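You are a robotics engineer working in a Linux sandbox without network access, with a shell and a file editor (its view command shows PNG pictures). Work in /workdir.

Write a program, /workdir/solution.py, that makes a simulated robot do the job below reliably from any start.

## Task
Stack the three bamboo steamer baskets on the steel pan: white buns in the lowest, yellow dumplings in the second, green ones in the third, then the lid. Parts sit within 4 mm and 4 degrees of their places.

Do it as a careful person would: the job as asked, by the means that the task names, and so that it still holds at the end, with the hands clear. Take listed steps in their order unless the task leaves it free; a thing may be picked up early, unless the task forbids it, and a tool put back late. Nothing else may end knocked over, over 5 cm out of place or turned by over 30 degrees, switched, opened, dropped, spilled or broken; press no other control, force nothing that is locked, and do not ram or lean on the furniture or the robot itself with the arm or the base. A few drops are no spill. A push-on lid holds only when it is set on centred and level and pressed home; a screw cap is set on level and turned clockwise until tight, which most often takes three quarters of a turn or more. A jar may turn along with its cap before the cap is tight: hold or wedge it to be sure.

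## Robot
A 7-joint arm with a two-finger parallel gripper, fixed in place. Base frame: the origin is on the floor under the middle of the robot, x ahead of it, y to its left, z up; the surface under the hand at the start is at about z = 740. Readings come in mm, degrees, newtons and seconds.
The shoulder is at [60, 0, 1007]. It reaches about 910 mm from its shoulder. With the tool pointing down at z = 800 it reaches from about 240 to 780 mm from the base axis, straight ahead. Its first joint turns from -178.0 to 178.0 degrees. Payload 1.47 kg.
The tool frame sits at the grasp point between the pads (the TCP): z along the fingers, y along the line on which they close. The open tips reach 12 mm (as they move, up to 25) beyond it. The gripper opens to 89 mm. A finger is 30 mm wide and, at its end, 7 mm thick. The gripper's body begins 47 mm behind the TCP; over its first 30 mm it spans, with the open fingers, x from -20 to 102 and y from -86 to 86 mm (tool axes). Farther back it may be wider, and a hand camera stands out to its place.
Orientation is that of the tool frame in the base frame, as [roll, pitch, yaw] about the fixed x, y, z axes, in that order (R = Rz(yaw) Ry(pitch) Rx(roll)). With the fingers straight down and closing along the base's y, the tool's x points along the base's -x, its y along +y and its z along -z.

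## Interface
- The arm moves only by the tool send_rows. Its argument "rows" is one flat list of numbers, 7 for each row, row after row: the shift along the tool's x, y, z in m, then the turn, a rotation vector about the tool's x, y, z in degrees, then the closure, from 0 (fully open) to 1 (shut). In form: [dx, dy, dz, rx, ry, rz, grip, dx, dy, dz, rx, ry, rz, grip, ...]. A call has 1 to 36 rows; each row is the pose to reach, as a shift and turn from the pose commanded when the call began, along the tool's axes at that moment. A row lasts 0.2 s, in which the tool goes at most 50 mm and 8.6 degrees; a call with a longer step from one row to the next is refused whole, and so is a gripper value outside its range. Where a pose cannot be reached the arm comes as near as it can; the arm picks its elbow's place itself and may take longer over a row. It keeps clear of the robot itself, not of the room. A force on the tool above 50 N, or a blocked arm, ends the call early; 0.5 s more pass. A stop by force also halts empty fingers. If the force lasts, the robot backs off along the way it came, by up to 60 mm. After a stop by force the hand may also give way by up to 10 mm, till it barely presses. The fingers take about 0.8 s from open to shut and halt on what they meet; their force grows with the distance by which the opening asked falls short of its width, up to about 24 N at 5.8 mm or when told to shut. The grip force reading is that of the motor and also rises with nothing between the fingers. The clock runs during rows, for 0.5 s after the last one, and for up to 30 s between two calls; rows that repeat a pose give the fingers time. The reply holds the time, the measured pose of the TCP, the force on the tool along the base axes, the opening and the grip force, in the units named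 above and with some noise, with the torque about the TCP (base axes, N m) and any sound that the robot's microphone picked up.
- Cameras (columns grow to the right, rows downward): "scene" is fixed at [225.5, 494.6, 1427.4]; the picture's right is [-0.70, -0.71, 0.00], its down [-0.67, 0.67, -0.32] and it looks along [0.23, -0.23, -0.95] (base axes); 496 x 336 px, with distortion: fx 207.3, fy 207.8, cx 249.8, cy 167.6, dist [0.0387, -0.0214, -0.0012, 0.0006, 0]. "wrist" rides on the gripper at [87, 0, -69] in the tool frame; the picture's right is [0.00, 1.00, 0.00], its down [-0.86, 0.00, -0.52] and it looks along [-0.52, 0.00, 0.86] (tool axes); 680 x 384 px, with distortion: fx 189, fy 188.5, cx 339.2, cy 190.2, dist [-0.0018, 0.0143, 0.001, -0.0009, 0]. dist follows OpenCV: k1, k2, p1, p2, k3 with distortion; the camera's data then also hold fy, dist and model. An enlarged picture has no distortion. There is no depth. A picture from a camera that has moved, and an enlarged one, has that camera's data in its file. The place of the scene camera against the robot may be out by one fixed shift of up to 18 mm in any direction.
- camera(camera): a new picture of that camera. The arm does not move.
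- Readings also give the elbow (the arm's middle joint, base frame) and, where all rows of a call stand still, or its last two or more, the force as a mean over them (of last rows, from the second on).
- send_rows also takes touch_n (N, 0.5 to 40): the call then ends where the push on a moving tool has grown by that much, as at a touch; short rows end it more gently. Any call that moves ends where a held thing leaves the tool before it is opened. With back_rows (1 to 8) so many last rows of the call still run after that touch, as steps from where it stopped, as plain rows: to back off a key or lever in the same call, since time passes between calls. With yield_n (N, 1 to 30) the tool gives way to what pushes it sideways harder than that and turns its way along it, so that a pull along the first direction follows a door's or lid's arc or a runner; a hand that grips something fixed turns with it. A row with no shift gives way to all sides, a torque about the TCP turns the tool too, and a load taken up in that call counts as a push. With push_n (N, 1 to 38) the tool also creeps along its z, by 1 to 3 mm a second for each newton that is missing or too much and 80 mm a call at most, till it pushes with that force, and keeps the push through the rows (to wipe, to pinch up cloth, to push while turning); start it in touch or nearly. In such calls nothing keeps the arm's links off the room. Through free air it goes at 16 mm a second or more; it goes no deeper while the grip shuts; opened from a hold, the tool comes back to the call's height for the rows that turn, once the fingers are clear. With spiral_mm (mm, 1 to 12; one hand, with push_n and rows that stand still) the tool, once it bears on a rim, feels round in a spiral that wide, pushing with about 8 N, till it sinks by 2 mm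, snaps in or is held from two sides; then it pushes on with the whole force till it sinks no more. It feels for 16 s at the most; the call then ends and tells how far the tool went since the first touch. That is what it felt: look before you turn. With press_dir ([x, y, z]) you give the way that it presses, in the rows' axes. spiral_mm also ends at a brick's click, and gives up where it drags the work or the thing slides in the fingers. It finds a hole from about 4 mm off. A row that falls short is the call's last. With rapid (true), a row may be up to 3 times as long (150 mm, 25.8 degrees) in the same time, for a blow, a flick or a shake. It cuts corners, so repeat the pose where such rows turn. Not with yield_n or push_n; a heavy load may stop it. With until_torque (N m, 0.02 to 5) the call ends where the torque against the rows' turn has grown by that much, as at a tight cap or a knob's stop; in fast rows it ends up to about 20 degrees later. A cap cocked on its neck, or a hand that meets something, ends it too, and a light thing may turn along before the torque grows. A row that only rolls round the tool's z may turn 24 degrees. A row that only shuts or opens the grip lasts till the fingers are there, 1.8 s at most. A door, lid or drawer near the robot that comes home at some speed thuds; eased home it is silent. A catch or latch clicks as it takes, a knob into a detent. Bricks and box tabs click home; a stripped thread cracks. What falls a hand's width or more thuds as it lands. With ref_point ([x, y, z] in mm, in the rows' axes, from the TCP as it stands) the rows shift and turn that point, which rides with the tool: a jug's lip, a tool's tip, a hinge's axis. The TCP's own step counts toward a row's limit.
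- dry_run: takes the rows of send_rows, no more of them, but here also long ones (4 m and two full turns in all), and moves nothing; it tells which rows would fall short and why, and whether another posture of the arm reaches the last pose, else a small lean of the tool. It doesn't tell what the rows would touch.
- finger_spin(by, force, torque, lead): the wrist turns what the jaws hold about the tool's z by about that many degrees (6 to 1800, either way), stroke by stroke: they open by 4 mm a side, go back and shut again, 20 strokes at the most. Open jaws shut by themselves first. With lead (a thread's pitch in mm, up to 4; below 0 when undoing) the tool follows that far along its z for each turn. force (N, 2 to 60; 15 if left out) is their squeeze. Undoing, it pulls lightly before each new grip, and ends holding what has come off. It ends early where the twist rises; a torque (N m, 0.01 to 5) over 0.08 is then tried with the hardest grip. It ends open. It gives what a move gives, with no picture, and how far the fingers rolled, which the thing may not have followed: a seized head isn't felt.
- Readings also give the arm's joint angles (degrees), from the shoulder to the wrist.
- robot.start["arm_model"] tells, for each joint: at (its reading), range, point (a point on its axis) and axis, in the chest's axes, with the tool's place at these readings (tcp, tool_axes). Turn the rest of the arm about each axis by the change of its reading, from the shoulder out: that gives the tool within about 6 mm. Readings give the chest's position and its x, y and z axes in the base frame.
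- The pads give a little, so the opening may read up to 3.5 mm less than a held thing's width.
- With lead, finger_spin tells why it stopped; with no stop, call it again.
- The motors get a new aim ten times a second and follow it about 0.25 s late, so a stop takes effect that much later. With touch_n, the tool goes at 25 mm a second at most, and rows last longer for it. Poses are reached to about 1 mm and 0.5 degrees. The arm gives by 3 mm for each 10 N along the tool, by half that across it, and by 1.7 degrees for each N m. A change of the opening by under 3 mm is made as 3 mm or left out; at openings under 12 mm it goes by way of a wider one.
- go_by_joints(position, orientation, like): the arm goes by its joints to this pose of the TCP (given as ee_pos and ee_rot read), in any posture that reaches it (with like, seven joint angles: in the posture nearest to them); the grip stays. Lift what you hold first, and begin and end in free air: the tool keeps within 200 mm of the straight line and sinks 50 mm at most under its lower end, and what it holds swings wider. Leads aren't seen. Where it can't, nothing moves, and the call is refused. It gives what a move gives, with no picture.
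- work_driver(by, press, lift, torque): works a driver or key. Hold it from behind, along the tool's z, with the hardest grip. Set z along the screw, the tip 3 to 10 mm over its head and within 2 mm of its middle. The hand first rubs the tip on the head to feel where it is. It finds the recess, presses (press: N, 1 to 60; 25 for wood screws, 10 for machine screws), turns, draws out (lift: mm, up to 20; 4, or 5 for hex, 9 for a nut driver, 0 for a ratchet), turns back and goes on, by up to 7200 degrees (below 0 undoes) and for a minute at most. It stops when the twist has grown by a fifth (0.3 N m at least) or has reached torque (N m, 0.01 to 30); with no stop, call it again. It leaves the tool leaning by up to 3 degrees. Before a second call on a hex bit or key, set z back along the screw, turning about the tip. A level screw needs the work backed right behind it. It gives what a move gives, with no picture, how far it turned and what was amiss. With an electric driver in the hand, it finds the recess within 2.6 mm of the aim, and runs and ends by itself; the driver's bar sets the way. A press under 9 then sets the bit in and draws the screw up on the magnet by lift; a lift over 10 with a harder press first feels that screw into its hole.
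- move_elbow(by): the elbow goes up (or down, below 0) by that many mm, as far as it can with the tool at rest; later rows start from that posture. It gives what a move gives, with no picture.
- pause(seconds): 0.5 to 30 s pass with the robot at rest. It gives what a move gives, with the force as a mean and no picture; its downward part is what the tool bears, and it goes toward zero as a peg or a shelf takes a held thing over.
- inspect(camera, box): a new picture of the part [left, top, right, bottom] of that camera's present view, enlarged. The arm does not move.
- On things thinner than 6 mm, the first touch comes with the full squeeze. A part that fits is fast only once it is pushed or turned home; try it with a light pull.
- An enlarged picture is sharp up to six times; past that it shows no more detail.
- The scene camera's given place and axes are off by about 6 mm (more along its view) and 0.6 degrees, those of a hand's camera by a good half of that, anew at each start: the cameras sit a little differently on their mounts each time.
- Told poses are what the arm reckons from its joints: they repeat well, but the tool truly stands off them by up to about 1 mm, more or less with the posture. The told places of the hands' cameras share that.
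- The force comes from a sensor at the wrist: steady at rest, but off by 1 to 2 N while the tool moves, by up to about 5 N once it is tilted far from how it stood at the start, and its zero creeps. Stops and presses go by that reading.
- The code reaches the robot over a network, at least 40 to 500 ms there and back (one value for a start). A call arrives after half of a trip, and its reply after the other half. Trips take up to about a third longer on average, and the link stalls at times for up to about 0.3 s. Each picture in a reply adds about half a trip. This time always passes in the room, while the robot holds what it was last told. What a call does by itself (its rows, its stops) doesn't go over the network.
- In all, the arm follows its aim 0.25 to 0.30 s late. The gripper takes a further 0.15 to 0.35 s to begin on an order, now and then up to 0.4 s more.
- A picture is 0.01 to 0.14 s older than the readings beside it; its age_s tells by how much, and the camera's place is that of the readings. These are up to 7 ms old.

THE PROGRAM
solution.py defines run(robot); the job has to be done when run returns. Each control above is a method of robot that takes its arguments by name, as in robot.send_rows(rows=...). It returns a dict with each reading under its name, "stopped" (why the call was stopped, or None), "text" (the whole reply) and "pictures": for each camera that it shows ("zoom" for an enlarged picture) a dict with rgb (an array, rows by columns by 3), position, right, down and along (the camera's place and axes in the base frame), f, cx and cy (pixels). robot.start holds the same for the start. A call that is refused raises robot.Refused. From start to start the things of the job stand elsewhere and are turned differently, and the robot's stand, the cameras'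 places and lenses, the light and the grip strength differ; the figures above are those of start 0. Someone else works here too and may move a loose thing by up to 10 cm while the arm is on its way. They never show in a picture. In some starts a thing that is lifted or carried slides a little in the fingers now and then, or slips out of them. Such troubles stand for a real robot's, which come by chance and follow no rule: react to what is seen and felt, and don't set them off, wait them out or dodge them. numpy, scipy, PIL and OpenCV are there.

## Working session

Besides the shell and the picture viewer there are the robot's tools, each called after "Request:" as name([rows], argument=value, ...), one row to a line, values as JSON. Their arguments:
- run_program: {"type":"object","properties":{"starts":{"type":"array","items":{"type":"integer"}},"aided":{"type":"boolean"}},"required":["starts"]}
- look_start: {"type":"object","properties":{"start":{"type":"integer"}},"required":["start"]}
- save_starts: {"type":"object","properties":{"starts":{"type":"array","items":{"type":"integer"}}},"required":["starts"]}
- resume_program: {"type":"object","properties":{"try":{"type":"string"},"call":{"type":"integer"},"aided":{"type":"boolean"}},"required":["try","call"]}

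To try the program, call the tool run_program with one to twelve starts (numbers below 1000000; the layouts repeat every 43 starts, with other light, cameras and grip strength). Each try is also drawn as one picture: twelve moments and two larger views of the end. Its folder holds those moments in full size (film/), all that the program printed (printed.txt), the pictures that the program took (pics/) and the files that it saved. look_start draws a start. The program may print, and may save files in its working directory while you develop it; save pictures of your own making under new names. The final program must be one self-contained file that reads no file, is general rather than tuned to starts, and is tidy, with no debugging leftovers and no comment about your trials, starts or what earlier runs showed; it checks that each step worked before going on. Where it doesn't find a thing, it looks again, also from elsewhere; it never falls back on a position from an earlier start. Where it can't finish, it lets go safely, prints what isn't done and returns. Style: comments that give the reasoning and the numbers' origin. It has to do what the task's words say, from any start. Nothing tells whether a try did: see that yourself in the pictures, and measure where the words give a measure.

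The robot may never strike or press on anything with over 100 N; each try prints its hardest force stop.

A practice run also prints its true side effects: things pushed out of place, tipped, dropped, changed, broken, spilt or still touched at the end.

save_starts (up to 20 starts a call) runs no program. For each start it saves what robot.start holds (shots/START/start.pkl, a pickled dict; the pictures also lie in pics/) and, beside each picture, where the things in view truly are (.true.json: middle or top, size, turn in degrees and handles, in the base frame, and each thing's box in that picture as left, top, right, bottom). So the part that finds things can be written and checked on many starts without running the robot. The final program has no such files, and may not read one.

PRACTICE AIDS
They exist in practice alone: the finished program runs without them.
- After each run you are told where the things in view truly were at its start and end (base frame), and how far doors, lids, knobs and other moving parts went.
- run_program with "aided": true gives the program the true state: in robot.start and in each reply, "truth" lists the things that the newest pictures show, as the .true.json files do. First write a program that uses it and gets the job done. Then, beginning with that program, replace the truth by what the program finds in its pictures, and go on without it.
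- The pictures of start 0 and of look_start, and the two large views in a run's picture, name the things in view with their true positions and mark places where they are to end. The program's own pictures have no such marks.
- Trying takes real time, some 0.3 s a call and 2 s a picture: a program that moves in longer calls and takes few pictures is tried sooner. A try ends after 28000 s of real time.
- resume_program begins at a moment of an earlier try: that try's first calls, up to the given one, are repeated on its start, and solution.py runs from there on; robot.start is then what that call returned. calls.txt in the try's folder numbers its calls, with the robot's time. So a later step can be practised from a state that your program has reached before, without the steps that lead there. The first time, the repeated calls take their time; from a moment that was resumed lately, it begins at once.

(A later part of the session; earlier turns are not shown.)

```bash
cd /workdir && cat src/b_vision.py
```

```text
# ---------------------------------------------------------------- pictures

def log_colours(rgb):
    """Brightness, red over green and green over blue, as logarithms: the last two ignore light and shade."""
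    level = np.log(cv2.GaussianBlur(rgb.astype(np.float32), (0, 0), 0.7) + 6)
    return np.dstack([level.mean(2), level[..., 0] - level[..., 1], level[..., 1] - level[..., 2]])


def colour_cast(picture):
    """The camera's cast. Counter and walls are grey and fill most of a wide picture."""
    colours = log_colours(picture["rgb"])
    rows, columns = colours.shape[:2]
    cast = np.median(colours[:rows * 3 // 5, columns // 7:-columns // 7], axis=(0, 1))
    return cast * np.float32([0, 1, 1])


# Measured (red over green, green over blue): bamboo (0.2, 0.37), tray (-0.14, -0.24), bun (0.02, 0.05),
# green dumpling (-0.2, 0.5), a yellow dumpling's pink top (0.2, 0.07) and its red dot (0.76, 0.65).
def is_bamboo(c):
    return (c[..., 1] > 0.04) & (c[..., 1] < 0.45) & (c[..., 2] > 0.2) & (c[..., 2] < 0.7)


def is_blue(c):
    return c[..., 1] + c[..., 2] < -0.19


def is_grey(c):
    return (np.abs(c[..., 1]) < 0.12) & (c[..., 2] > -0.1) & (c[..., 2] < 0.2)


def is_green(c):
    return (c[..., 1] < -0.06) & (c[..., 2] > 0.2)


def is_pink(c):
    return (c[..., 1] > 0.08) & (c[..., 1] > c[..., 2] - 0.03)


def is_dot(c):
    return (c[..., 1] > 0.48) & (c[..., 2] > 0.25)


def camera_pose(picture):
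    at = np.eye(4)
    at[:3] = np.column_stack([picture[key] for key in ("right", "down", "along", "position")])
    return at


def pixels(picture, camera, points):
    """Where points show in a picture taken from this camera pose, and their depth."""
    local = (points - camera[:3, 3]) @ camera[:3, :3]
    depth = np.maximum(local[..., 2], 1.0)
    # The lens model only holds within the picture, whose corners lie about 2.1 focal lengths out.
    x, y = np.clip(local[..., 0] / depth, -2.2, 2.2), np.clip(local[..., 1] / depth, -2.2, 2.2)
    k1, k2, p1, p2, k3 = picture.get("dist", (0,) * 5)
    r2 = x * x + y * y
    gain = 1 + r2 * (k1 + r2 * (k2 + r2 * k3))
    x, y = x * gain + 2 * p1 * x * y + p2 * (r2 + 2 * x * x), y * gain + 2 * p2 * x * y + p1 * (r2 + 2 * y * y)
    return np.stack([picture["cx"] + picture["f"] * x, picture["cy"] + picture.get("fy", picture["f"]) * y], -1), depth


class View:
    """A picture with its camera; `mount` is the camera's true pose within the pose that the robot tells."""

    def __init__(self, picture, cast, mount=np.eye(4)):
        self.picture = picture
        self.camera = camera_pose(picture) @ mount
        self.colours = log_colours(picture["rgb"]) - cast
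        self.clear = np.ones(self.colours.shape[:2], np.float32)

    def project(self, points):
        return pixels(self.picture, self.camera, points)[0]

    def grain(self, points):
        """The size of a pixel at these points."""
        return pixels(self.picture, self.camera, points)[1] / self.picture["f"]

    def hide(self, points):
        """Disregard the part of the picture that a convex body of these points covers."""
        cv2.fillConvexPoly(self.clear, cv2.convexHull(self.project(points).astype(np.int32)), 0.0)

    def sample(self, points):
        """Colours at a 2D array of points, and whether each point is in clear view."""
        where = self.project(points).astype(np.float32)
        return (cv2.remap(self.colours, where, None, cv2.INTER_LINEAR, borderMode=cv2.BORDER_REPLICATE),
                cv2.remap(self.clear, where, None, cv2.INTER_LINEAR) > 0.99)


class Plan:
    """A view redrawn as if seen straight from above, true to scale at the height of `centre`."""

    def __init__(self, view, centre, half, step):
        self.step = step
        offsets = np.arange(-half, half + step / 2, step)
        self.x, self.y = np.meshgrid(offsets, offsets)
        self.points = np.dstack([self.x, self.y, 0 * self.x]) + centre
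        self.colours, self.seen = view.sample(self.points)

    def slopes(self, blur):
        """Gradients of the three colour channels as complex numbers, whose angle is a heading."""
        smooth = cv2.GaussianBlur(self.colours, (0, 0), blur / self.step)
        dy, dx = np.gradient(smooth, self.step, axis=(0, 1))
        return dx + 1j * dy

    def blobs(self, mask, least, most):
        """The points of each connected patch whose area lies in this range."""
        count, labels, stats, _ = cv2.connectedComponentsWithStats((mask & self.seen).astype(np.uint8))
        return [self.points[labels == i] for i in range(1, count)
                if least <= stats[i, cv2.CC_STAT_AREA] * self.step ** 2 <= most]

    def circles(self, radii, least):
        """Centres round which the edges run along circles of these radii, the best first."""
        slopes = self.slopes(max(self.step, 1.0))
        # Squaring makes dark-to-light and light-to-dark alike; 0.012 per mm is the slope of mere grain.
        field = (slopes ** 2).sum(2) / ((np.abs(slopes) ** 2).sum(2) + 0.012 ** 2) * self.seen
        n = int(max(radii) / self.step) + 3
        offset = self.step * (np.arange(-n, n + 1) + 1j * np.arange(-n, n + 1)[:, None])
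        band = sum(np.exp(-((np.abs(offset) - r) / (1.5 * self.step)) ** 2) for r in radii)
        band /= band.sum()
        kernel = band * np.exp(2j * np.angle(offset))

        def summed(image, weights):
            return cv2.filter2D(image.astype(np.float32), -1, weights, borderType=cv2.BORDER_CONSTANT)
        share = summed(self.seen, band)
        score = (summed(field.real, kernel.real) + summed(field.imag, kernel.imag)) / np.maximum(share, 0.5)
        peaks = (score >= cv2.dilate(score, np.ones((n, n), np.uint8))) & (score > least)
        return self.points[peaks][np.argsort(-score[peaks])]


# ---------------------------------------------------------------- finding things

def outline(view, kind, at):
    """A thing's edges in its own frame: points (station, edge, xyz) and an outward direction per station."""
    if kind.rings:
        normals = unit(np.arange(0, 360, 3.0))
        return np.stack([normals * r + (0, 0, z) for r, z in kind.rings], 1), normals
    body = BODIES[kind]
    corners = body[ConvexHull(view.project(moved(at, body))).vertices]
    corners = np.vstack([corners, corners[:1]])
    length = np.r_[0, np.cumsum(np.linalg.norm(np.diff(corners, axis=0), axis=1))]
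    points = np.column_stack([np.interp(np.linspace(0, length[-1], 72, endpoint=False), length, c) for c in corners.T])
    eye = (np.linalg.inv(at) @ view.camera)[:3, 3]
    normals = np.cross(np.roll(points, -1, 0) - np.roll(points, 1, 0), points - eye)
    normals *= np.sign(((points - body.mean(0)) * normals).sum(1))[:, None] / np.linalg.norm(normals, axis=1)[:, None]
    return points[:, None], normals


def edge_offsets(view, points, normals, reach):
    """For each station: how far along its normal the edges fit best, how strong they are, and if it is in view."""
    grain = float(np.median(view.grain(points)))
    step = max(0.15, 0.4 * grain)
    shifts = np.arange(-reach - 2 * grain - 1, reach + 2 * grain + 1, step)
    lines = points[:, :, None] + normals[:, None, None] * shifts[:, None]
    colours, seen = view.sample(lines.reshape(-1, len(shifts), 3))
    slope = gaussian_filter1d(colours, max(0.3, 0.8 * grain) / step, axis=1, order=1, mode="nearest") / step
    # The square root lets several faint edges in the right spacing outweigh a single strong one.
    strength = np.sqrt(np.linalg.norm(slope * (1, 1.5, 1.5), axis=2)).reshape(lines.shape[:3]).mean(1)
    best = np.argmax(strength * (np.abs(shifts) <= reach) * (1 - 0.2 * (shifts / reach) ** 2), axis=1)
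    return shifts[best], strength[np.arange(len(best)), best], seen.reshape(lines.shape[:3]).all((1, 2))


# Which of a pose's six numbers a fit may change.
LEVEL, TURNED, RAISED, SLID, SWUNG = (0, 1), (0, 1, 3), (0, 1, 2), (0, 2), (0, 2, 4)


def fit(view, kind, at, free=LEVEL, reaches=(7, 4, 2.5), frame=None):
    """Move a pose until the thing's edges lie on the picture's; along the axes of `frame`, or else level ones."""
    frame = pose(*at[:3, 3]) if frame is None else frame
    within, change = np.linalg.inv(frame) @ at, np.zeros(6)
    for reach in reaches:
        own, normals = outline(view, kind, at)
        points, normals = moved(at, own), normals @ at[:3, :3].T
        offsets, _, seen = edge_offsets(view, points, normals, reach)
        if seen.mean() < 0.2:
            break
        own, points, normals, offsets = own[seen, 0], points[seen, 0], normals[seen], offsets[seen]
        found = view.project(points + normals * offsets[:, None])
        # Misses are taken across the edge in the picture, and scaled to mm at the thing.
        along = view.project(points + np.cross(normals, at[:3, 2]) * bool(kind.rings)) - view.project(points)
        out = view.project(points + normals) - view.project(points)
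        out -= along * ((out * along).sum(1) / ((along ** 2).sum(1) + 1e-9))[:, None]
        out *= (view.grain(points) / np.linalg.norm(out, axis=1))[:, None]

        def misses(x):
            # The last unknown grows the outline: blur makes a bright thing look a little larger.
            change[list(free)] = x[:-1]
            shown = view.project(moved(frame @ pose(*change) @ within, own))
            return np.r_[((shown - found) * out).sum(1) + x[-1], 0.01 * x[:-1], x[-1] * (1 if free is LEVEL else 10)]
        misses(least_squares(misses, np.r_[change[list(free)], 0], loss="cauchy", f_scale=reach / 6, x_scale=1.0,
                             xtol=1e-3, ftol=1e-4).x)
        at = frame @ pose(*change) @ within
    return at


def agreement(view, kind, at):
    """The share of a thing's outline along which the clearest edge for some way round lies on it."""
    own, normals = outline(view, kind, at)
    close = 0.8 + 0.6 * view.grain(at[:3, 3])
    offsets, _, seen = edge_offsets(view, moved(at, own), normals @ at[:3, :3].T, 4 * close)
    if seen.mean() < 0.2:
        return 0.0
    return np.mean(np.abs(offsets[seen] - np.clip(np.median(offsets[seen]), -close / 2, close / 2)) < close)


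def share_of(view, test, at, radii, height):
    """The share of points on these circles round a pose whose colour passes a test."""
    colours, seen = view.sample(moved(at, np.stack([unit(np.arange(0, 360, 10)) * r + (0, 0, height) for r in radii])))
    return test(colours)[seen].mean() if seen.any() else 0.0


def looks_like(view, kind, at):
    """Whether the colours within a fitted outline are those of this kind of thing."""
    if kind is PAN:
        return min(share_of(view, is_grey, at, radii, PAN.height) for radii in ((68, 72, 76), (15, 30, 45, 60))) > 0.7
    if kind is BUN:
        return share_of(view, is_grey, at, (4, 9, 14), 20) > 0.8
    if kind is YELLOW:
        return share_of(view, is_pink, at, (6, 8), 29) > 0.6
    if kind is GREEN:
        return share_of(view, is_green, at, (3, 7), 14) > 0.8
    rim = kind.rings[0][1]
    if share_of(view, is_bamboo, at, (66,), rim) < 0.7:
        return False
    # The lid is as bright as its rim all over; a basket's shaded inside is far darker (by about 0.6).
    colours, seen = view.sample(moved(at, np.stack([unit(np.arange(0, 360, 5)) * r + (0, 0, rim) for r in (66.5, 25, 35, 45, 50)])))
    if not seen[1:].any():
        return False
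    hollow = np.median(colours[0, seen[0], 0]) - np.percentile(colours[1:, :, 0][seen[1:]], 30) > 0.25
    return hollow == (kind is BASKET)


def refind(view, kind, at, least=0.55):
    """The exact pose of a thing that stands within a few mm of this one, or None."""
    at = fit(view, kind, at, TURNED if kind is GREEN else LEVEL)
    return at if agreement(view, kind, at) > least and looks_like(view, kind, at) else None


def find(view, kind, centre, half):
    """Poses of all things of a kind that stand at the height of `centre` and within `half` of it."""
    height = {BUN: 11, GREEN: 8, YELLOW: DOT_HEIGHT}.get(kind) or kind.rings[0][1]
    step = max(0.5 if kind is YELLOW else 1.0, (half + kind.radius) / 350)
    plan = Plan(view, np.add(centre, (0, 0, height)), half + kind.radius, step)
    if kind is YELLOW:
        guesses = [pose(*blob.mean(0)) for blob in plan.blobs(is_dot(plan.colours), 10, 110)]
    elif kind is GREEN:
        guesses = [pose(*blob.mean(0), long_axis(blob)) for blob in plan.blobs(is_green(plan.colours), 600, 2600)]
    else:
        radii = [BUN.radius + 0.7] if kind is BUN else [r for r, _ in kind.rings[:2]]
        guesses = [pose(*point) for point in plan.circles(radii, 0.3)[:12]]
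    found = []
    for guess in guesses:
        guess = raised(guess, -height)
        if kind is GREEN:
            guess = right_way_round(view, guess)
        at = refind(view, kind, guess, 0.72)
        if at is not None and all(apart(at, other) > kind.radius / 2 for other in found):
            found.append(at)
    return found


def long_axis(points):
    spread = points[:, :2] - points[:, :2].mean(0)
    return np.degrees(np.angle(((spread[:, 0] + 1j * spread[:, 1]) ** 2).sum())) / 2


def right_way_round(view, at):
    """Of a green dumpling's two possible headings, the one whose bulge is on the side where the picture has it."""
    def miss(trial):
        own, normals = outline(view, GREEN, trial)
        offsets, _, seen = edge_offsets(view, moved(trial, own), normals @ trial[:3, :3].T, 2.5)
        return np.minimum(np.abs(offsets - np.median(offsets)), 1.5)[seen].sum() / max(seen.sum(), 1)
    return min((fit(view, GREEN, at @ pose(yaw=turn), TURNED) for turn in (0, 180)), key=miss)


def edge_heading(view, at, height, radii, blur, fold):
    """The heading across the edges in a ring round a pose; they repeat `fold` times in a full turn."""
    plan = Plan(view, moved(at, np.array([[0, 0, height]]))[0], radii[1] + 3 * blur, 0.5)
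    slope = plan.slopes(blur)[..., 0]
    radius = np.hypot(plan.x, plan.y)
    use = plan.seen & (radius >= radii[0]) & (radius < radii[1])
    return np.degrees(np.angle((np.abs(slope) ** 2 * np.exp(1j * fold * np.angle(slope)))[use].sum())) / fold


def handle_outline(view, kind, at):
    """The pan's two wire handles, laid out as `outline` does: both sides of each straight piece."""
    pieces = [((-14, 104.5), (14, 104.5)), ((20.5, 85), (18.5, 99)), ((-20.5, 85), (-18.5, 99))]
    points, normals = [], []
    for side in (-1, 1):
        for a, b in side * np.array(pieces):
            normal = np.array([b[1] - a[1], a[0] - b[0], 0]) / np.linalg.norm(b - a)
            for p in np.linspace(a, b, 10):
                points.append([np.r_[p, 39] + normal * edge for edge in (-2.3, 2.3)])
                normals.append(normal)
    return np.array(points), np.array(normals)


def with_heading(view, kind, at):
    """The pose turned to the pan's handles, a basket's slats or the lid's weave, as seen from above."""
    if kind is BASKET:
        yaw = edge_heading(view, at, BASKET_FLOOR, (0, 46), 0.7, 2)
    elif kind is LID:
        # The weave's squares give the axes; its broad stripes, which run at 45 degrees, tell x from y.
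        squares, stripes = edge_heading(view, at, 27, (20, 54), 0.5, 4), edge_heading(view, at, 27, (20, 50), 4, 2) + 45
        yaw = stripes + wrap(squares - stripes, 90)
    else:
        own, normals = handle_outline(view, kind, at)

        def strength_at(yaw):
            trial = pose(*at[:3, 3], yaw)
            _, strength, seen = edge_offsets(view, moved(trial, own), normals @ trial[:3, :3].T, 0.8)
            return (strength * seen).sum()
        yaw = max(np.arange(0, 180, 1.5), key=strength_at)
        yaw = max(yaw + np.arange(-1.5, 1.6, 0.25), key=strength_at)
    q = numbers(at)
    return pose(*q[:3], yaw) if tilt_of(at) < 0.1 else at @ pose(yaw=yaw - q[3])


def find_tray(view, centre, half):
    """The tray's pose from its blue patch, or None unless its whole outline is in view."""
    plan = Plan(view, np.add(centre, (0, 0, TRAY.height - 2)), half, max(1.0, half / 400))
    blue = cv2.morphologyEx(is_blue(plan.colours).astype(np.uint8), cv2.MORPH_OPEN, np.ones((3, 3), np.uint8))
    for blob in plan.blobs(blue > 0, 25e3, 75e3):
        middle, size, yaw = cv2.minAreaRect(blob[:, :2].astype(np.float32))
        if np.abs(np.sort(size) - 2 * np.array(TRAY_HALF)).max() < 14:
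            return pose(*middle, centre[2], yaw + 90 * (size[0] > size[1]))
    return None
```

```bash
cd /workdir && cat src/c_arm.py src/d_plan.py
```

```text
# ---------------------------------------------------------------- the arm

def hand_pose(reply):
    at = np.eye(4)
    at[:3] = np.column_stack([Rotation.from_euler("xyz", reply["ee_rot"], degrees=True).as_matrix(), reply["ee_pos"]])
    return at @ TOOL


class Arm:
    """Moves the hand and keeps track of where it is. A path is an array with the `numbers` of its poses."""

    # The hand's own frame puts the wrist joint 247 mm over the TCP and 76 mm to the side of it,
    # and upper arm and forearm stretch to 648.8 mm (from the arm's model).
    WRIST_UP, WRIST_SIDE, STRETCH_LIMITS = 247, 76, (190, 640)
    TWIST_LIMIT = 155    # the last joint turns by 175 either way; a lean takes up some of that

    def __init__(self, robot):
        start = robot.start
        self.robot, self.asked_gap = robot, OPEN
        self.shoulder = start["chest position"] + np.dot(start["arm_model"]["point"][0], start["chest axes"])
        self.note(start)

    def note(self, reply, aim=None):
        """Rows count from the pose last commanded. It is known only from the aim and the reading: take their mean."""
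        self.reply, self.gap = reply, reply["finger_gap"]
        self.at = self.measured = hand_pose(reply)
        if aim is not None and not reply["stopped"] and self.distance_to(aim) < 3:
            self.at = aim @ pose(*numbers(np.linalg.inv(aim) @ self.measured) / 2)

    def distance_to(self, at):
        return np.linalg.norm((self.measured - at)[:3, 3])

    def heading(self, at):
        offset = at[..., :3, 3] - self.shoulder
        return np.degrees(np.arctan2(offset[..., 1], offset[..., 0]))

    def twist(self, hands):
        """How far the last joint is from its middle, where the camera is on the side away from the robot."""
        return wrap(yaw_of(hands) - self.heading(hands))

    def stretch(self, hands):
        """The distance from the shoulder to the wrist joint."""
        up = hands[..., :3, 2]
        offset = hands[..., :3, 3] + self.WRIST_UP * up - self.shoulder
        along = (offset * up).sum(-1)
        return np.hypot(along, np.linalg.norm(offset - along[..., None] * up, axis=-1) - self.WRIST_SIDE)

    def out_of_reach(self, hands):
        stretch = self.stretch(hands)
        return np.abs(stretch - np.clip(stretch, *self.STRETCH_LIMITS))

    def line(self, goal, pivot=(0, 0, 0)):
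        """The path to a pose on which the hand's point `pivot` goes straight and the last joint stays in its range."""
        ends, joint = np.array([numbers(self.at), numbers(goal)]), self.reply["joint angles"][6]
        ends[:, 3] = (self.heading(self.at) - joint + wrap(self.twist(self.at) + joint),
                      self.heading(goal) + self.twist(goal))
        path = np.linspace(*ends, 41)
        swing = pose(0, 0, 0, *path[:, 3:].T)[:, :3, :3] @ pivot
        path[:, :3] += np.linspace(swing[0], swing[-1], len(path)) - swing
        return path

    def send(self, poses, **options):
        """One row for each pose. Tells why the call was stopped, if it was."""
        steps = np.linalg.inv(self.at @ TOOL) @ poses @ TOOL
        turns = Rotation.from_matrix(steps[:, :3, :3]).as_rotvec(degrees=True)
        rows = np.column_stack([steps[:, :3, 3] / 1000, turns, np.full(len(poses), 1 - self.asked_gap / OPEN)])
        self.note(self.robot.send_rows(rows=rows.ravel().tolist(), **options), poses[-1])
        return self.reply["stopped"]

    def follow(self, legs, pace):
        """Go along these paths at up to `pace` mm and 7 degrees a row, easing in and out of each."""
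        calls = [[]]
        for path in legs:
            steps = np.diff(path, axis=0)
            rows = np.r_[0, np.cumsum(np.maximum(np.linalg.norm(steps[:, :3], axis=1) / pace,
                                                 np.linalg.norm(steps[:, 3:], axis=1) / 7))]
            if rows[-1] < 0.005:
                continue
            # A call's turn has to stay under half a circle, so long paths go in pieces.
            marks = np.linspace(0, rows[-1], int(rows[-1] / 20) + 2)
            for low, high in zip(marks, marks[1:]):
                speeds = np.convolve(np.ones(int(high - low) + 1), np.ones(3))
                at = low + (high - low) * np.r_[np.cumsum(speeds) / speeds.sum(), 1]
                if len(calls[-1]) + len(at) > 36 or (low > 0 and calls[-1]):
                    calls.append([])
                calls[-1] += list(pose(*(np.interp(at, rows, column) for column in path.T)))
        for poses in filter(None, calls):
            if self.send(np.array(poses)):
                raise Again(self.reply["stopped"])

    def feel_down(self, goal, beyond=0):
        """Creep down to a pose close by, or so far beyond it, until a touch. Tells how far above it the hand stayed."""
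        unloaded = self.reply["force"][2]
        for _ in range(3):
            path = self.line(raised(goal, -beyond))
            # A stop takes effect a row late, and the arm presses with 3 N more for each mm: hence the short rows.
            count = min(int((self.distance_to(goal) + beyond) / 2.2) + 1, 35)
            shares = np.r_[1:count + 1, count] / count
            self.send(pose(*(path[0] + shares[:, None] * (path[-1] - path[0])).T), touch_n=2.7)
            short = self.measured[2, 3] - goal[2, 3]
            # The force reads up to 2 N off while the tool moves, so an early stop with no load is tried again.
            if short < 2.5 or self.reply["force"][2] > unloaded + 1.2:
                break
        return short

    def rise(self, by):
        self.follow([self.line(raised(self.at, by))], 15)

    def grip(self, gap):
        """Set the opening. On soft food the fingers can hunt for a second or two: wait until they have settled."""
        self.asked_gap = gap
        for _ in range(4):
            if not self.send(np.array([self.at] * 2)) and (gap == 0 or abs(self.gap - gap) < 1.5):
                return


class Eyes:
    """The wrist camera."""

    def __init__(self, robot, arm):
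        self.robot, self.arm, self.lens = robot, arm, robot.start["pictures"]["wrist"]
        self.on_hand = np.linalg.inv(arm.measured) @ camera_pose(self.lens)
        self.cast, self.mount = None, np.eye(4)

    def view(self, point=None, half=0):
        """A picture of all that is in view, or an enlarged one of what lies within `half` of a point."""
        if point is None:
            picture = self.robot.camera(camera="wrist")["pictures"]["wrist"]
        else:
            ring = point + half * unit(np.arange(0, 360, 15))
            where = pixels(self.lens, self.arm.measured @ self.on_hand, ring)[0]
            size = np.array(self.lens["rgb"].shape[1::-1])
            low = np.clip(where.min(0), 0, size - 40)
            box = np.r_[low, np.clip(where.max(0), low + 40, size)]
            picture = self.robot.inspect(camera="wrist", box=[int(edge) for edge in box])["pictures"]["zoom"]
        if self.cast is None:
            self.cast = colour_cast(picture)
        view = View(picture, self.cast, self.mount)
        for low, high in finger_boxes(self.arm.gap) + BODY_BOXES[:1]:
            view.hide(moved(self.arm.measured, np.column_stack(every(*zip(low, high)))))
        return view

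    def calibrate(self, sightings, dots):
        """Find how the camera sits on the hand from pictures of the same dots, taken with the hand turned.

        `sightings` holds a picture, the dots' numbers and their pixels for each pose. Tells the typical miss.
        """
        def misses(x):
            mount, shifts = pose(*x[:6]), x[7:7 + 2 * len(dots)].reshape(-1, 2)
            points = dots + np.column_stack([shifts, np.full(len(dots), x[6])])
            out = []
            for picture, which, seen in sightings:
                expected, depth = pixels(picture, camera_pose(picture) @ mount, points[which])
                out.append((expected - seen) * depth[:, None] / picture["f"])
            # Each miss is scaled by its likely size: 0.4 mm for a dot, 3 mm and 0.25 degrees for the mount.
            return np.r_[np.vstack(out).ravel() / 0.4, x[:3] / 3, x[3:6] / 0.25, x[6] / 0.5]
        solved = least_squares(misses, np.zeros(7 + 2 * len(dots)), loss="soft_l1", f_scale=2)
        self.mount = pose(*solved.x[:6])
        return 0.4 * np.percentile(np.abs(solved.fun[:-7]), 70)


# ---------------------------------------------------------------- planning

def grips(kind):
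    """Ways to hold a thing: the hand's poses in the thing's frame, and a cost for each."""
    up = pose(z=tip_length(kind.hold))
    if kind is BASKET:
        # Anywhere on the wall, with the camera to either side. A lean turns about the middle of the pads.
        around, side, lean = every(np.arange(0, 360, 10), (-90, 90), (-10, 0, 10, 20, 30))
        x, y, _ = WALL_MIDDLE * unit(around).T
        half = (kind.height - kind.tips) / 2
        return pose(x, y, kind.tips + half, around + side, lean) @ raised(up, -half), (lean / 12) ** 2
    if kind is LID:
        yaw, lean, roll, shift = every(np.arange(0, 360, 15), (0, 7, 14, 21), [0], [0])
    elif kind is GREEN:
        yaw, lean, roll, shift = every((0, 180), (-6, 0, 6), (-8, 0, 8), (-3, 0, 3))
    else:
        yaw, lean, roll, shift = every([0], (-5, 0, 5, 10, 15, 20, 25), [0], (-3, 0, 3))
    # A tilt lowers one corner of the fingertips, so the hand stays higher by that much.
    z = kind.tips + 14 * np.abs(np.sin(np.radians(lean))) + 16 * np.abs(np.sin(np.radians(roll)))
    cost = (lean / (4 if kind is GREEN else 12)) ** 2 + (roll / 3) ** 2 + (shift / 4) ** 2
    return pose(yaw=yaw) @ pose(shift, 0, z, 0, lean, roll) @ up, cost


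def settings(kind, places):
    """Poses in which a thing may be let go at these places (in the frame of its seat), and a cost for each."""
    if kind not in FOODS:
        # One that cannot be turned right in this grip is set on as it comes, and turned in a second grip.
        yaw = np.arange(0, 360, 30)
        return pose(yaw=yaw), 30.0 * (yaw % kind.period != 0)
    # Food may be let go a little tilted, which gains reach or keeps the fingers off the wall. It settles flat.
    if kind is GREEN:
        place, yaw, lean, roll = every(places, [90], (-6, 0, 6), (0, -4, -7, -10))
    else:
        place, yaw, lean, roll = every(places, np.arange(0, 360, 15), (-10, -5, 0, 5), [0])
    x, y, _ = kind.spread * unit(place).T
    z = 0.8 + 0.7 * kind.radius * np.abs(np.sin(np.radians(lean))) + 14 * np.abs(np.sin(np.radians(roll)))
    return pose(x, y, z, place + yaw, lean, roll), (lean / 5) ** 2 + (roll / 7) ** 2


class Room:
    """What is known to stand on the counter, and the ways that this leaves open for the hand."""

    def __init__(self, arm):
        self.arm = arm
        self.loose = []     # things that stand by themselves
        self.stack = []     # the pan and the parts that sit well on it, from the bottom up
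        self.on_top = []    # what rests on the stack and belongs to the step in hand
        # Walls and the leaflet are not mapped. The hand keeps within the outline of the robot's own place,
        # its own at the start and all things seen, and so stays off them.
        self.free = np.vstack([arm.shoulder + 200 * unit(np.arange(0, 360, 30)), moved(arm.measured, hand_points(OPEN)[1])])
        self.widen(self.free)

    def widen(self, points):
        hull = ConvexHull(np.vstack([self.free, points])[:, :2])
        self.free, self.borders = np.vstack([self.free, points])[hull.vertices], hull.equations

    def outside(self, points):
        return np.maximum((points[..., :2] @ self.borders[:, :2].T + self.borders[:, 2]).max(-1), 0)

    def of(self, kind):
        return [thing for thing in self.loose if thing.kind is kind]

    def add(self, thing):
        """Whatever was on the map in its place is this same thing, or has gone."""
        def group(kind):
            return kind in FOODS, kind is TRAY
        within = 20 if thing.kind in FOODS else np.inf if thing.kind is TRAY else 100
        self.loose = [other for other in self.loose
                      if group(other.kind) != group(thing.kind) or apart(other.at, thing.at) > within] + [thing]
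        corners = np.array([(c.real, c.imag, 0) for c in CORNERS])
        self.widen(moved(thing.at, corners if thing.kind is TRAY else envelope(thing.kind)))

    def on_tray(self, at):
        return any((np.abs((np.linalg.inv(tray.at) @ at)[:2, 3]) < TRAY_HALF).all() for tray in self.of(TRAY))

    def solids(self, points, without=None, margin=30):
        """The solids that come near these points."""
        rows = np.vstack([np.array([solid(0, 0)], complex)] +
                         [thing.solids() for thing in self.loose + self.stack + self.on_top if thing is not without])
        points = points.reshape(-1, 3)
        near = (np.maximum(*distances(points[::len(points) // 1500 + 1], rows)) < margin).any(0)
        near[0] = True
        return rows[near]

    def clearance(self, points, without):
        solids = self.solids(points, without)
        return np.concatenate([np.maximum(*distances(part, solids)).min((1, 2))
                               for part in np.array_split(points, len(points) // 200 + 1)])

    def awkwardness(self, hands, gap, via=(), without=None):
        """A cost for each hand pose, endless where the arm cannot take it or the poses `via` that lead to it."""
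        cost = 0.5 * (self.arm.twist(hands) / 150) ** 2
        for at in (hands, *via):
            cost += 0.5 * (np.maximum(self.arm.stretch(at) - 600, 0) / 40) ** 2
            cost[(self.arm.out_of_reach(at) > 0) | (np.abs(self.arm.twist(at)) > Arm.TWIST_LIMIT)] = np.inf
        possible = np.isfinite(cost)
        if possible.any():
            slim, bulk = (moved(hands[possible], points) for points in hand_points(gap))
            # The fingers should have 6 mm of room and need 1; the bulk of the hand should have 14.
            room = self.clearance(slim, without)
            cost[possible] += ((np.maximum(6 - room, 0) / 2) ** 2 + 25 * np.maximum(1 - room, 0)
                               + (np.maximum(14 - self.clearance(bulk, without), 0) / 5) ** 2
                               + (self.outside(bulk).max(1) / 15) ** 2)
        return cost

    def route(self, goal, cargo):
        """Three legs to a pose: straight up, across over everything, straight down.

        `cargo` holds the points of what is carried, in the hand's frame.
        """
        arm = self.arm
        slim, bulk = hand_points(max(arm.gap, arm.asked_gap))
        points = np.vstack([slim[::3], bulk, cargo])
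        line = arm.line(goal, cargo.mean(0) if len(cargo) else np.zeros(3))
        inward = -unit(arm.heading(pose(*line.T))) * np.sin(np.linspace(0, np.pi, len(line)))[:, None] ** 0.7
        options = []
        for bow in (0, 40, 80, 160, -60):
            path = line.copy()
            path[:, :3] += bow * inward
            swept = moved(pose(*path.T), points)
            beside, over = distances(swept, self.solids(swept * (1, 1, 0)))
            # 12 mm over all that is within 20, and over anything loose that may have been moved into the way.
            lift = np.maximum(np.where(beside < 20, 12 - over, 0).max((1, 2)), COUNTER + 69 - swept[..., 2].min(1))
            gone = np.r_[0, np.cumsum(np.linalg.norm(np.diff(swept[..., :2], axis=0), axis=2).max(1))]
            # Heights change no steeper than 1 to 1, so the cargo stays low as long as it can.
            path[:, 2] = (path[:, 2] + np.maximum(lift, 0) - np.abs(gone - gone[:, None])).max(1)
            outside = self.outside(swept).max(1)
            options.append((arm.out_of_reach(pose(*path.T)).max() + outside.max() - outside[[0, -1]].max()
                            + abs(bow) / 20, path))
        path = min(options, key=lambda option: option[0])[1]
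        return np.array([line[0], path[0]]), path, np.array([path[-1], line[-1]])
```

```bash
cd /workdir && cat src/e_job.py
```

```text
# ---------------------------------------------------------------- the job

class Job:
    SPARE_TRIES = 7      # for each step, on top of one for each thing
    HOVER = 18           # between the fingertips or the held thing and what they are about to go down on
    CLOSE, HIGH = 190, 320   # the camera's height over what it looks at

    def __init__(self, robot):
        self.robot, self.arm = robot, Arm(robot)
        self.eyes, self.room = Eyes(robot, self.arm), Room(self.arm)
        self.held = None    # the thing in the hand, with its pose in the hand's frame
        self.origin = None  # the hand's pose where that thing was gripped
        self.tried = []     # the hand's poses in all grips of this step, so that one which failed is not repeated
        self.overlook = None  # the hand's pose from which the stack is judged
        self.steps = [kind for food in FOODS for kind in (BASKET, food)] + [LID]

    def build(self):
        self.survey()
        while self.steps:
            self.do_step(self.steps[0])
            self.steps.pop(0)

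    # ------------------------------------------------ getting about and looking

    def travel(self, goal):
        cargo = moved(self.held.at, envelope(self.held.kind)) if self.held else np.zeros((0, 3))
        self.arm.follow(self.room.route(goal, cargo), 25 if self.held else 35)
        if self.arm.distance_to(goal) > 5:
            raise Again("the hand did not get there")

    def vantage(self, point, height):
        """A pose with the camera over a point, or as near to that as there is reach and room."""
        heading = self.arm.heading(pose(*point))
        turn, lean, back, higher = every(np.arange(-90, 91, 30), (14, 24), (0, 30, 60, 120, 200), (0, 60, 120))
        hands = pose(yaw=heading + turn, lean=lean)
        hands[:, :3, 3] = (point + np.outer(height + higher, (0, 0, 1)) - np.outer(back, unit(heading))
                           - hands[:, :3, :3] @ self.eyes.on_hand[:3, 3])
        cost = (self.room.awkwardness(hands, OPEN) + (back / 20) ** 2 + (higher / 40) ** 2 + lean / 20
                + np.abs(self.arm.twist(hands) - self.arm.twist(self.arm.at)) / 300)
        if not np.isfinite(cost.min()):
            raise Again("that spot cannot be looked at")
        return hands[cost.argmin()]

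    def look_from(self, hand):
        self.arm.asked_gap = OPEN
        self.travel(hand)

    def look_down(self, point, height):
        self.look_from(self.vantage(point, height))

    def view(self, point=None, half=0, past_stack=True):
        """A view in which the held thing and, if the look goes past it, the stack count as hidden parts."""
        view = self.eyes.view(point, half)
        if self.held:
            view.hide(moved(self.arm.measured @ self.held.at, envelope(self.held.kind)))
        for part in self.room.stack[1:] if past_stack else ():
            view.hide(moved(part.at, envelope(part.kind)))
        return view

    def notice(self, view, kind, point, half):
        """Put the loose things of a kind that show round a point on the map, and give them."""
        room, seen = self.room, []
        for at in find(view, kind, (*point[:2], COUNTER + TRAY_FLOOR * (kind in FOODS)), half):
            if kind in FOODS and not room.on_tray(at):
                at = refind(view, kind, raised(at, -TRAY_FLOOR))
            elif kind not in FOODS and view.grain(at[:3, 3]) > 1 and all(apart(at, t.at) > 12 for t in room.of(kind)):
                # From afar one round thing is easily taken for another, so a new one is checked enlarged.
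                at = refind(self.view(at[:3, 3] + (0, 0, kind.height), 110), kind, at, 0.72)
            if at is not None and all(apart(at, part.at) > 60 for part in room.stack):
                seen.append(Thing(kind, at))
                room.add(seen[-1])
        # With more on the map than there can be, those that failed to show have been moved.
        missed = [thing for thing in room.of(kind) if thing not in seen and apart(thing.at, pose(*point)) < half]
        for thing in missed[:max(len(room.of(kind)) - self.left(kind), 0)]:
            room.loose.remove(thing)
        return seen

    def left(self, kind):
        """How many things of a kind are not on the stack."""
        if kind in FOODS and kind not in self.steps:
            return 0
        return kind.count - sum(thing.kind is kind for thing in self.room.stack + self.room.on_top)

    def notice_food(self, point):
        """From above a point: put the tray and the food round it on the map."""
        view = self.view(point, 200)
        tray = find_tray(view, (*point[:2], COUNTER), 260)
        if tray is not None:
            self.room.add(Thing(TRAY, tray))
        return [thing for kind in FOODS if self.left(kind) for thing in self.notice(view, kind, point, 190)]

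    def scan(self, point, for_food):
        """Map all that shows from high over a point of the counter."""
        self.look_down(point, self.HIGH)
        view = self.view()
        tray = find_tray(view, point, 500)
        if tray is not None:
            self.room.add(Thing(TRAY, tray))
        for kind in (PAN, LID, BASKET):
            if self.left(kind):
                self.notice(view, kind, point, 450)
        if for_food:
            self.notice_food(point)

    def spots(self, near):
        """Points all over the known part of the counter, from this one outwards."""
        x, y = every(np.arange(-900, 901, 50), np.arange(-900, 901, 50))
        grid, visited = np.column_stack([x + self.arm.shoulder[0], y + self.arm.shoulder[1], COUNTER + 0 * x]), []
        distance = np.hypot(x, y)
        while True:
            options = grid[(self.room.outside(grid) == 0) & (distance > 330)]
            for spot in visited:
                options = options[np.linalg.norm(options - spot, axis=1) > 180]
            if not len(options):
                return
            visited.append(options[np.linalg.norm(options[:, :2] - near[:2], axis=1).argmin()])
            yield visited[-1]

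    def search(self, kind, near, least=1):
        """Look from one spot after another until so many things of a kind are on the map."""
        for spot in self.spots(near):
            if len(self.room.of(kind)) >= least:
                return
            try:
                self.scan(spot, kind in FOODS)
            except Again as why:
                print(f"Looking for a {kind.name}: {why}")
        if not self.room.of(kind):
            raise Trouble(f"no {kind.name} is to be seen")

    def fetch(self, kind):
        """A loose thing of this kind, freshly seen from above; the farthest first, as it needs the best place."""
        near = self.room.stack[0].at[:3, 3] if self.room.stack else self.arm.at[:3, 3]
        for _ in range(6):
            self.search(kind, near)
            thing = max(self.room.of(kind), key=lambda thing: apart(thing.at, pose(*self.arm.shoulder)))
            near = thing.at[:3, 3]
            if kind in FOODS:
                point = self.room.of(TRAY)[0].at[:3, 3] if self.room.on_tray(thing.at) else near
                self.look_down(point, self.HIGH)
                seen = [other for other in self.notice_food(point) if other.kind is kind]
                if seen:
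                    return max(seen, key=lambda thing: apart(thing.at, pose(*self.arm.shoulder)))
            else:
                point = near + (0, 0, kind.rings[0][1])
                self.look_down(point, self.CLOSE)
                view = self.view(point, 125)
                for found in self.notice(view, kind, point, 25):
                    found.at = with_heading(view, kind, found.at)
                    return found
            if thing in self.room.loose:
                self.room.loose.remove(thing)
            self.scan(np.r_[near[:2], COUNTER], kind in FOODS)
        raise Trouble(f"no {kind.name} shows clearly")

    # ------------------------------------------------ getting ready

    def survey(self):
        """Find everything, beginning where the scene camera shows the blue tray."""
        picture = self.robot.start["pictures"]["scene"]
        plan = Plan(View(picture, colour_cast(picture)), np.r_[self.arm.shoulder[:2], COUNTER], 900, 4)
        patches = plan.blobs(is_blue(plan.colours), 15e3, 80e3)
        point = max(patches, key=len).mean(0) if patches else np.r_[self.arm.at[:2, 3], COUNTER]
        self.room.widen(point + 100 * unit(np.arange(0, 360, 30)))
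        self.scan(point, True)
        self.search(YELLOW, point, 3)
        self.calibrate()
        for kind in (PAN, LID, BASKET):
            known = [thing.at[:3, 3] for thing in self.room.loose if thing.kind not in FOODS + (TRAY,)]
            self.search(kind, np.mean(known or [point], 0), kind.count)
        self.stand_on(self.fetch(PAN))

    def calibrate(self):
        """The camera sits up to 6 mm off its told place. The yellow dumplings' red dots serve as marks to find that."""
        for _ in range(3):
            dots = np.array([thing.at[:3, 3] for thing in self.room.of(YELLOW)]) + (0, 0, DOT_HEIGHT)
            middle = dots.mean(0)
            heading, distance = self.arm.heading(pose(*middle)), apart(pose(*middle), pose(*self.arm.shoulder))
            x, y, _ = self.arm.shoulder + unit(heading) * min(distance, 620)
            sightings = []
            for twist, lean, height in ((-120, 0, 150), (0, 0, 150), (120, 0, 150), (0, 0, 250), (0, 30, 170)):
                self.travel(pose(x, y, COUNTER + height, heading + twist, lean))
                view = self.view(middle, np.linalg.norm(dots - middle, axis=1).max() + 30)
                plan = Plan(view, middle, 160, 0.5)
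                found = np.array([blob.mean(0) for blob in plan.blobs(is_dot(plan.colours), 15, 110)]).reshape(-1, 3)
                which, match = np.nonzero(np.linalg.norm(dots[:, None] - found, axis=2) < 20)
                sightings.append((view.picture, which, view.project(found[match])))
            if all(len(which) for _, which, _ in sightings[:3]) and self.eyes.calibrate(sightings, dots) < 0.7:
                return
            self.scan(np.r_[middle[:2], COUNTER], True)
            self.search(YELLOW, middle)
        print("The camera's calibration is uncertain.")

    def stand_on(self, pan):
        """Make the pan the foot of the stack. The leaflet draws it with its -y handle towards the cook."""
        if (np.linalg.inv(pan.at) @ pose(*self.arm.shoulder))[1, 3] > 0:
            pan.at = pan.at @ pose(yaw=180)
        self.room.loose.remove(pan)
        self.room.stack = [pan]
        self.choose_overlook()

    # ------------------------------------------------ the stack

    def choose_overlook(self):
        """The arm stands up to 1 mm off, depending on its posture. So all levels are judged from one and the same."""
        self.overlook = self.vantage(self.room.stack[0].at[:3, 3] + (0, 0, STACK_HEIGHT), 140)

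    def seat(self, kind):
        """The frame in which a thing's places on the stack are given."""
        pan, top = self.room.stack[0], self.room.stack[-1]
        # Up to 1 mm of the play in each joint is used to keep the stack on the pan's axis.
        xy = top.at[:2, 3] + (pan.at - top.at)[:2, 3] / max(apart(pan.at, top.at), 1)
        return pose(*xy, top.at[2, 3] + (BASKET_FLOOR if kind in FOODS else top.kind.height - NEST), yaw_of(pan.at))

    def rim(self):
        top = self.room.stack[-1]
        return top.at[:3, 3] + (0, 0, top.kind.height)

    def stack_offset(self, view):
        """How far the stack's top shows from where it is on the map, or None if it is not about there."""
        top = self.room.stack[-1]
        at = refind(view, top.kind, top.at)
        return None if at is None or apart(at, top.at) > 6 else (at - top.at)[:3, 3]

    def shift_stack(self, by):
        for thing in self.room.stack + self.room.on_top:
            thing.at = pose(*by) @ thing.at

    def recover_stack(self):
        """Find the stack again after it has been moved."""
        top = self.room.stack[-1]
        for spot in self.spots(self.rim()):
            self.look_down(np.r_[spot[:2], self.rim()[2]], 260)
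            for at in find(self.view(past_stack=False), top.kind, np.r_[spot[:2], top.at[2, 3]], 160):
                self.shift_stack(at[:3, 3] - top.at[:3, 3])
                pan = self.room.stack[0]
                self.look_down(moved(pan.at, np.array([[0, -90, PAN.height]]))[0], self.CLOSE + 50)
                yaw = yaw_of(with_heading(self.view(pan.at[:3, 3], 140), PAN, pan.at))
                pan.at = pan.at @ pose(yaw=wrap(yaw - yaw_of(pan.at), 180))
                self.choose_overlook()
                return
        raise Trouble("the stack is not to be seen")

    def review(self, kind):
        """Look down on the stack and note the things of this step that rest on it."""
        self.room.on_top = self.room.on_top if kind in FOODS else self.room.on_top[:1]
        for _ in range(3):
            self.look_from(self.overlook)
            view = self.view(self.rim(), 125, past_stack=False)
            if kind not in FOODS:
                for at in find(view, kind, self.seat(kind)[:3, 3], 20):
                    self.room.on_top = [Thing(kind, with_heading(view, kind, fit(view, kind, at, RAISED, (4, 2.5))))]
                    return
            offset = self.stack_offset(view)
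            if offset is not None:
                self.shift_stack(offset)
                found = find(view, kind, self.seat(kind)[:3, 3], 45) if kind in FOODS else []
                self.room.on_top = [Thing(kind, at) for at in found if apart(at, self.seat(kind)) < 55]
                return
            self.recover_stack()
        raise Trouble("the top of the stack does not show clearly")

    def miss(self, thing, place):
        """How far a thing is from a place, as a share of the 4 mm and 4 degrees allowed."""
        kind, seat = thing.kind, self.seat(thing.kind)
        own = pose(*kind.spread * unit(place), place + 90 * (kind is GREEN))
        # It has to sit right both on the part under it and over the pan.
        aside = max(apart(thing.at, pose(*part.at[:3, 3], yaw_of(seat)) @ own)
                    for part in (self.room.stack[0], self.room.stack[-1]))
        turn = abs(wrap(yaw_of(thing.at) - yaw_of(seat @ own), kind.period)) if kind.period else 0
        return max(aside, abs(thing.at[2, 3] - seat[2, 3]), turn) / 4

    def do_step(self, kind):
        """Bring things of a kind to the stack, and put right those that sit badly, until all its places are filled."""
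        tries, self.tried = len(kind.places) + self.SPARE_TRIES, []
        for attempt in range(tries + 1):
            try:
                self.review(kind)
                # Until the tries run short, a margin is kept for the camera's error and for what goes on a basket.
                allowed = 1 if attempt >= tries - 3 else 0.6 if kind is BASKET else 0.8
                free = [p for p in kind.places if all(self.miss(thing, p) > allowed for thing in self.room.on_top)]
                astray = [t for t in self.room.on_top if all(self.miss(t, p) > allowed for p in kind.places)]
                if not free:
                    if kind not in FOODS:
                        part = self.room.on_top.pop()
                        self.room.stack.append(Thing(kind, pose(*part.at[:2, 3], self.seat(kind)[2, 3], yaw_of(part.at))))
                    self.room.on_top = []
                    return
                if attempt < tries:
                    self.take(astray[0] if astray else self.fetch(kind), free)
                    self.put(free)
            except Again as why:
                print(f"{kind.name}: {why}; trying again")
                self.let_go()
        raise Trouble(f"the {kind.name} does not get into its place")

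    # ------------------------------------------------ taking and putting

    def staging(self, kind, hands):
        """Where the hand waits before it goes down. A basket or the lid would hide the stack, so it stays back."""
        if kind in FOODS:
            return raised(hands, BASKET.height - BASKET_FLOOR + self.HOVER)
        back = np.broadcast_to(np.eye(4), hands.shape).copy()
        back[..., :3, 3] = -50 * unit(yaw_of(hands)) + (0, 0, NEST + self.HOVER)
        return back @ hands

    def putting_costs(self, kind, places, ways, without=None):
        """The settings at these places, and the cost of each setting (rows) in each way of holding (columns)."""
        own, cost = settings(kind, places)
        hands = (self.seat(kind) @ own)[:, None] @ ways
        via = self.staging(kind, hands)
        over = raised(hands, max((via - hands)[..., 2, 3].max(), self.retreat(kind)))
        return own, cost[:, None] + self.room.awkwardness(hands, kind.width + kind.slack[-1], (via, over), without)

    def retreat(self, kind):
        """How far the open hand has to rise to be clear of a thing on the stack."""
        return (BASKET.height - BASKET_FLOOR if kind in FOODS else kind.height) - kind.tips + 7

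    def take(self, thing, places):
        """Grip a thing in the way that suits both its place and the one that it is going to."""
        kind, room, arm = thing.kind, self.room, self.arm
        ways, cost = grips(kind)
        # In a basket there is little room, so the hand may come down off centre and draw the food in as it closes.
        cramped = kind in FOODS and thing in room.on_top
        yaw, aside = every([0] if kind.period else np.arange(0, 360, 15), (-3, -1.5, 0, 1.5, 3) if cramped else [0])
        turns = pose(yaw=yaw) @ pose(y=aside)
        hands = (thing.at @ turns)[:, None] @ ways
        lift = (BASKET.height - BASKET_FLOOR if cramped else kind.height) - kind.tips + self.HOVER
        cost = cost + self.putting_costs(kind, places, ways, thing)[1].min(0) + (aside[:, None] / 1.5) ** 2
        for earlier in self.tried:
            cost += 8 * (np.linalg.norm((hands - earlier) @ (80, 0, 0, 1), axis=-1) < 15)
        total = np.array([cost + room.awkwardness(hands, kind.width + slack, [raised(hands, lift)], thing) + 1.5 * i
                          for i, slack in enumerate(kind.slack)])
        opening, turn, way = np.unravel_index(total.argmin(), total.shape)
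        if not total.min() < 150:
            raise Trouble(f"there is no way to grip the {kind.name}")
        hand = hands[turn, way]
        self.tried.append(hand)
        arm.asked_gap = kind.width + kind.slack[opening]
        self.travel(raised(hand, lift))
        if thing in room.loose:
            # A last look, from the posture of the grip: someone may have moved it while the arm was on its way.
            view = self.view(thing.at[:3, 3] + (0, 0, kind.height / 2), kind.radius + 25)
            at = refind(view, kind, thing.at)
            if at is None or apart(at, thing.at) > 6 or abs(wrap(yaw_of(at) - yaw_of(thing.at))) > 8:
                raise Again("it is no longer where it was")
            hand = at @ turns[turn] @ ways[way]
            self.travel(raised(hand, lift))
        if arm.feel_down(hand) > 2.5:
            raise Again("the fingers met something on the way down")
        arm.grip(kind.hold)
        if kind not in FOODS and abs(arm.gap - kind.width) > 3.5:
            arm.grip(kind.width + kind.slack[-1])
            raise Again("the fingers did not close on it")
        for things in (room.loose, room.on_top):
            if thing in things:
                things.remove(thing)
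        # The fingers centre the thing between them; in the other directions it stays where it was.
        drift = (np.linalg.inv(arm.measured) @ hand)[:3, 3] * (1, 0, 1)
        self.held, self.origin = Thing(kind, pose(*drift) @ np.linalg.inv(ways[way])), arm.at

    def check_hold(self):
        """Make sure that the thing is still in the hand, and measure how a basket or the lid hangs in it."""
        kind, hand = self.held.kind, self.arm.measured
        at = hand @ self.held.at
        view = self.eyes.view(None if kind not in FOODS else at[:3, 3] + (0, 0, kind.height / 2), 50)
        if not (looks_like(view, kind, at) if kind in FOODS else abs(self.arm.gap - kind.width) < 3.5):
            self.held = None
            raise Again("it is not in the fingers")
        # A tilt is hard to see from here, so it is assumed only if a plain shift does not explain the picture.
        for free in () if kind in FOODS else (SLID, SWUNG):
            now = fit(view, kind, at, free, frame=hand)
            if agreement(view, kind, now) > 0.65:
                self.held.at = np.linalg.inv(hand) @ now
                return

    def put(self, places):
        """Set the held thing down in the best of these places."""
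        kind, arm = self.held.kind, self.arm
        for _ in range(4):
            own, cost = self.putting_costs(kind, places, np.linalg.inv(self.held.at)[None])
            if not cost.min() < 150:
                raise Again("its place cannot be reached in this grip")
            place = self.seat(kind) @ own[cost.argmin()]
            planned = place @ np.linalg.inv(self.held.at)
            self.travel(self.staging(kind, planned))
            self.check_hold()
            offset = self.stack_offset(self.view(self.rim(), 95, past_stack=False))
            if offset is None:
                raise Again("the stack is no longer where it was")
            # A small offset is the arm's own in this posture. A larger one means that the stack has moved.
            if np.linalg.norm(offset) > 3:
                self.shift_stack(offset)
            hand = pose(*offset) @ place @ np.linalg.inv(self.held.at)
            if apart(hand, planned) < 6:
                break
        arm.follow([arm.line(raised(hand, self.staging(kind, hand)[2, 3] - hand[2, 3]))], 15)
        # Food is let go just over the slats. A basket or the lid goes down until it bears.
        if arm.feel_down(hand, 0 if kind in FOODS else 3) > 14:
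            raise Again("it met something on the way down")
        self.room.on_top.append(Thing(kind, arm.measured @ self.held.at))
        self.release()

    def release(self):
        kind, self.held = self.held.kind, None
        self.arm.grip(kind.width + kind.slack[-1])
        self.arm.rise(self.retreat(kind))

    def let_go(self):
        """Get the hand empty and free: what it holds goes back to where it was taken from."""
        try:
            if self.held:
                self.check_hold()
                self.travel(raised(self.origin, 60))
                self.arm.feel_down(self.origin)
        except Again as why:
            print(f"Putting it back: {why}")
        if self.held:
            thing = Thing(self.held.kind, self.arm.measured @ self.held.at)
            if thing.at[2, 3] < COUNTER + 10:
                self.room.add(thing)
            self.release()
        else:
            self.arm.rise(50)


def run(robot):
    job = Job(robot)
    try:
        job.build()
        print("Done: the steamer is stacked and closed.")
    except (Trouble, Again, robot.Refused) as why:
        print(f"Stopped: {why}. Not done: {', '.join(kind.name for kind in job.steps)}.")
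        job.let_go()
```

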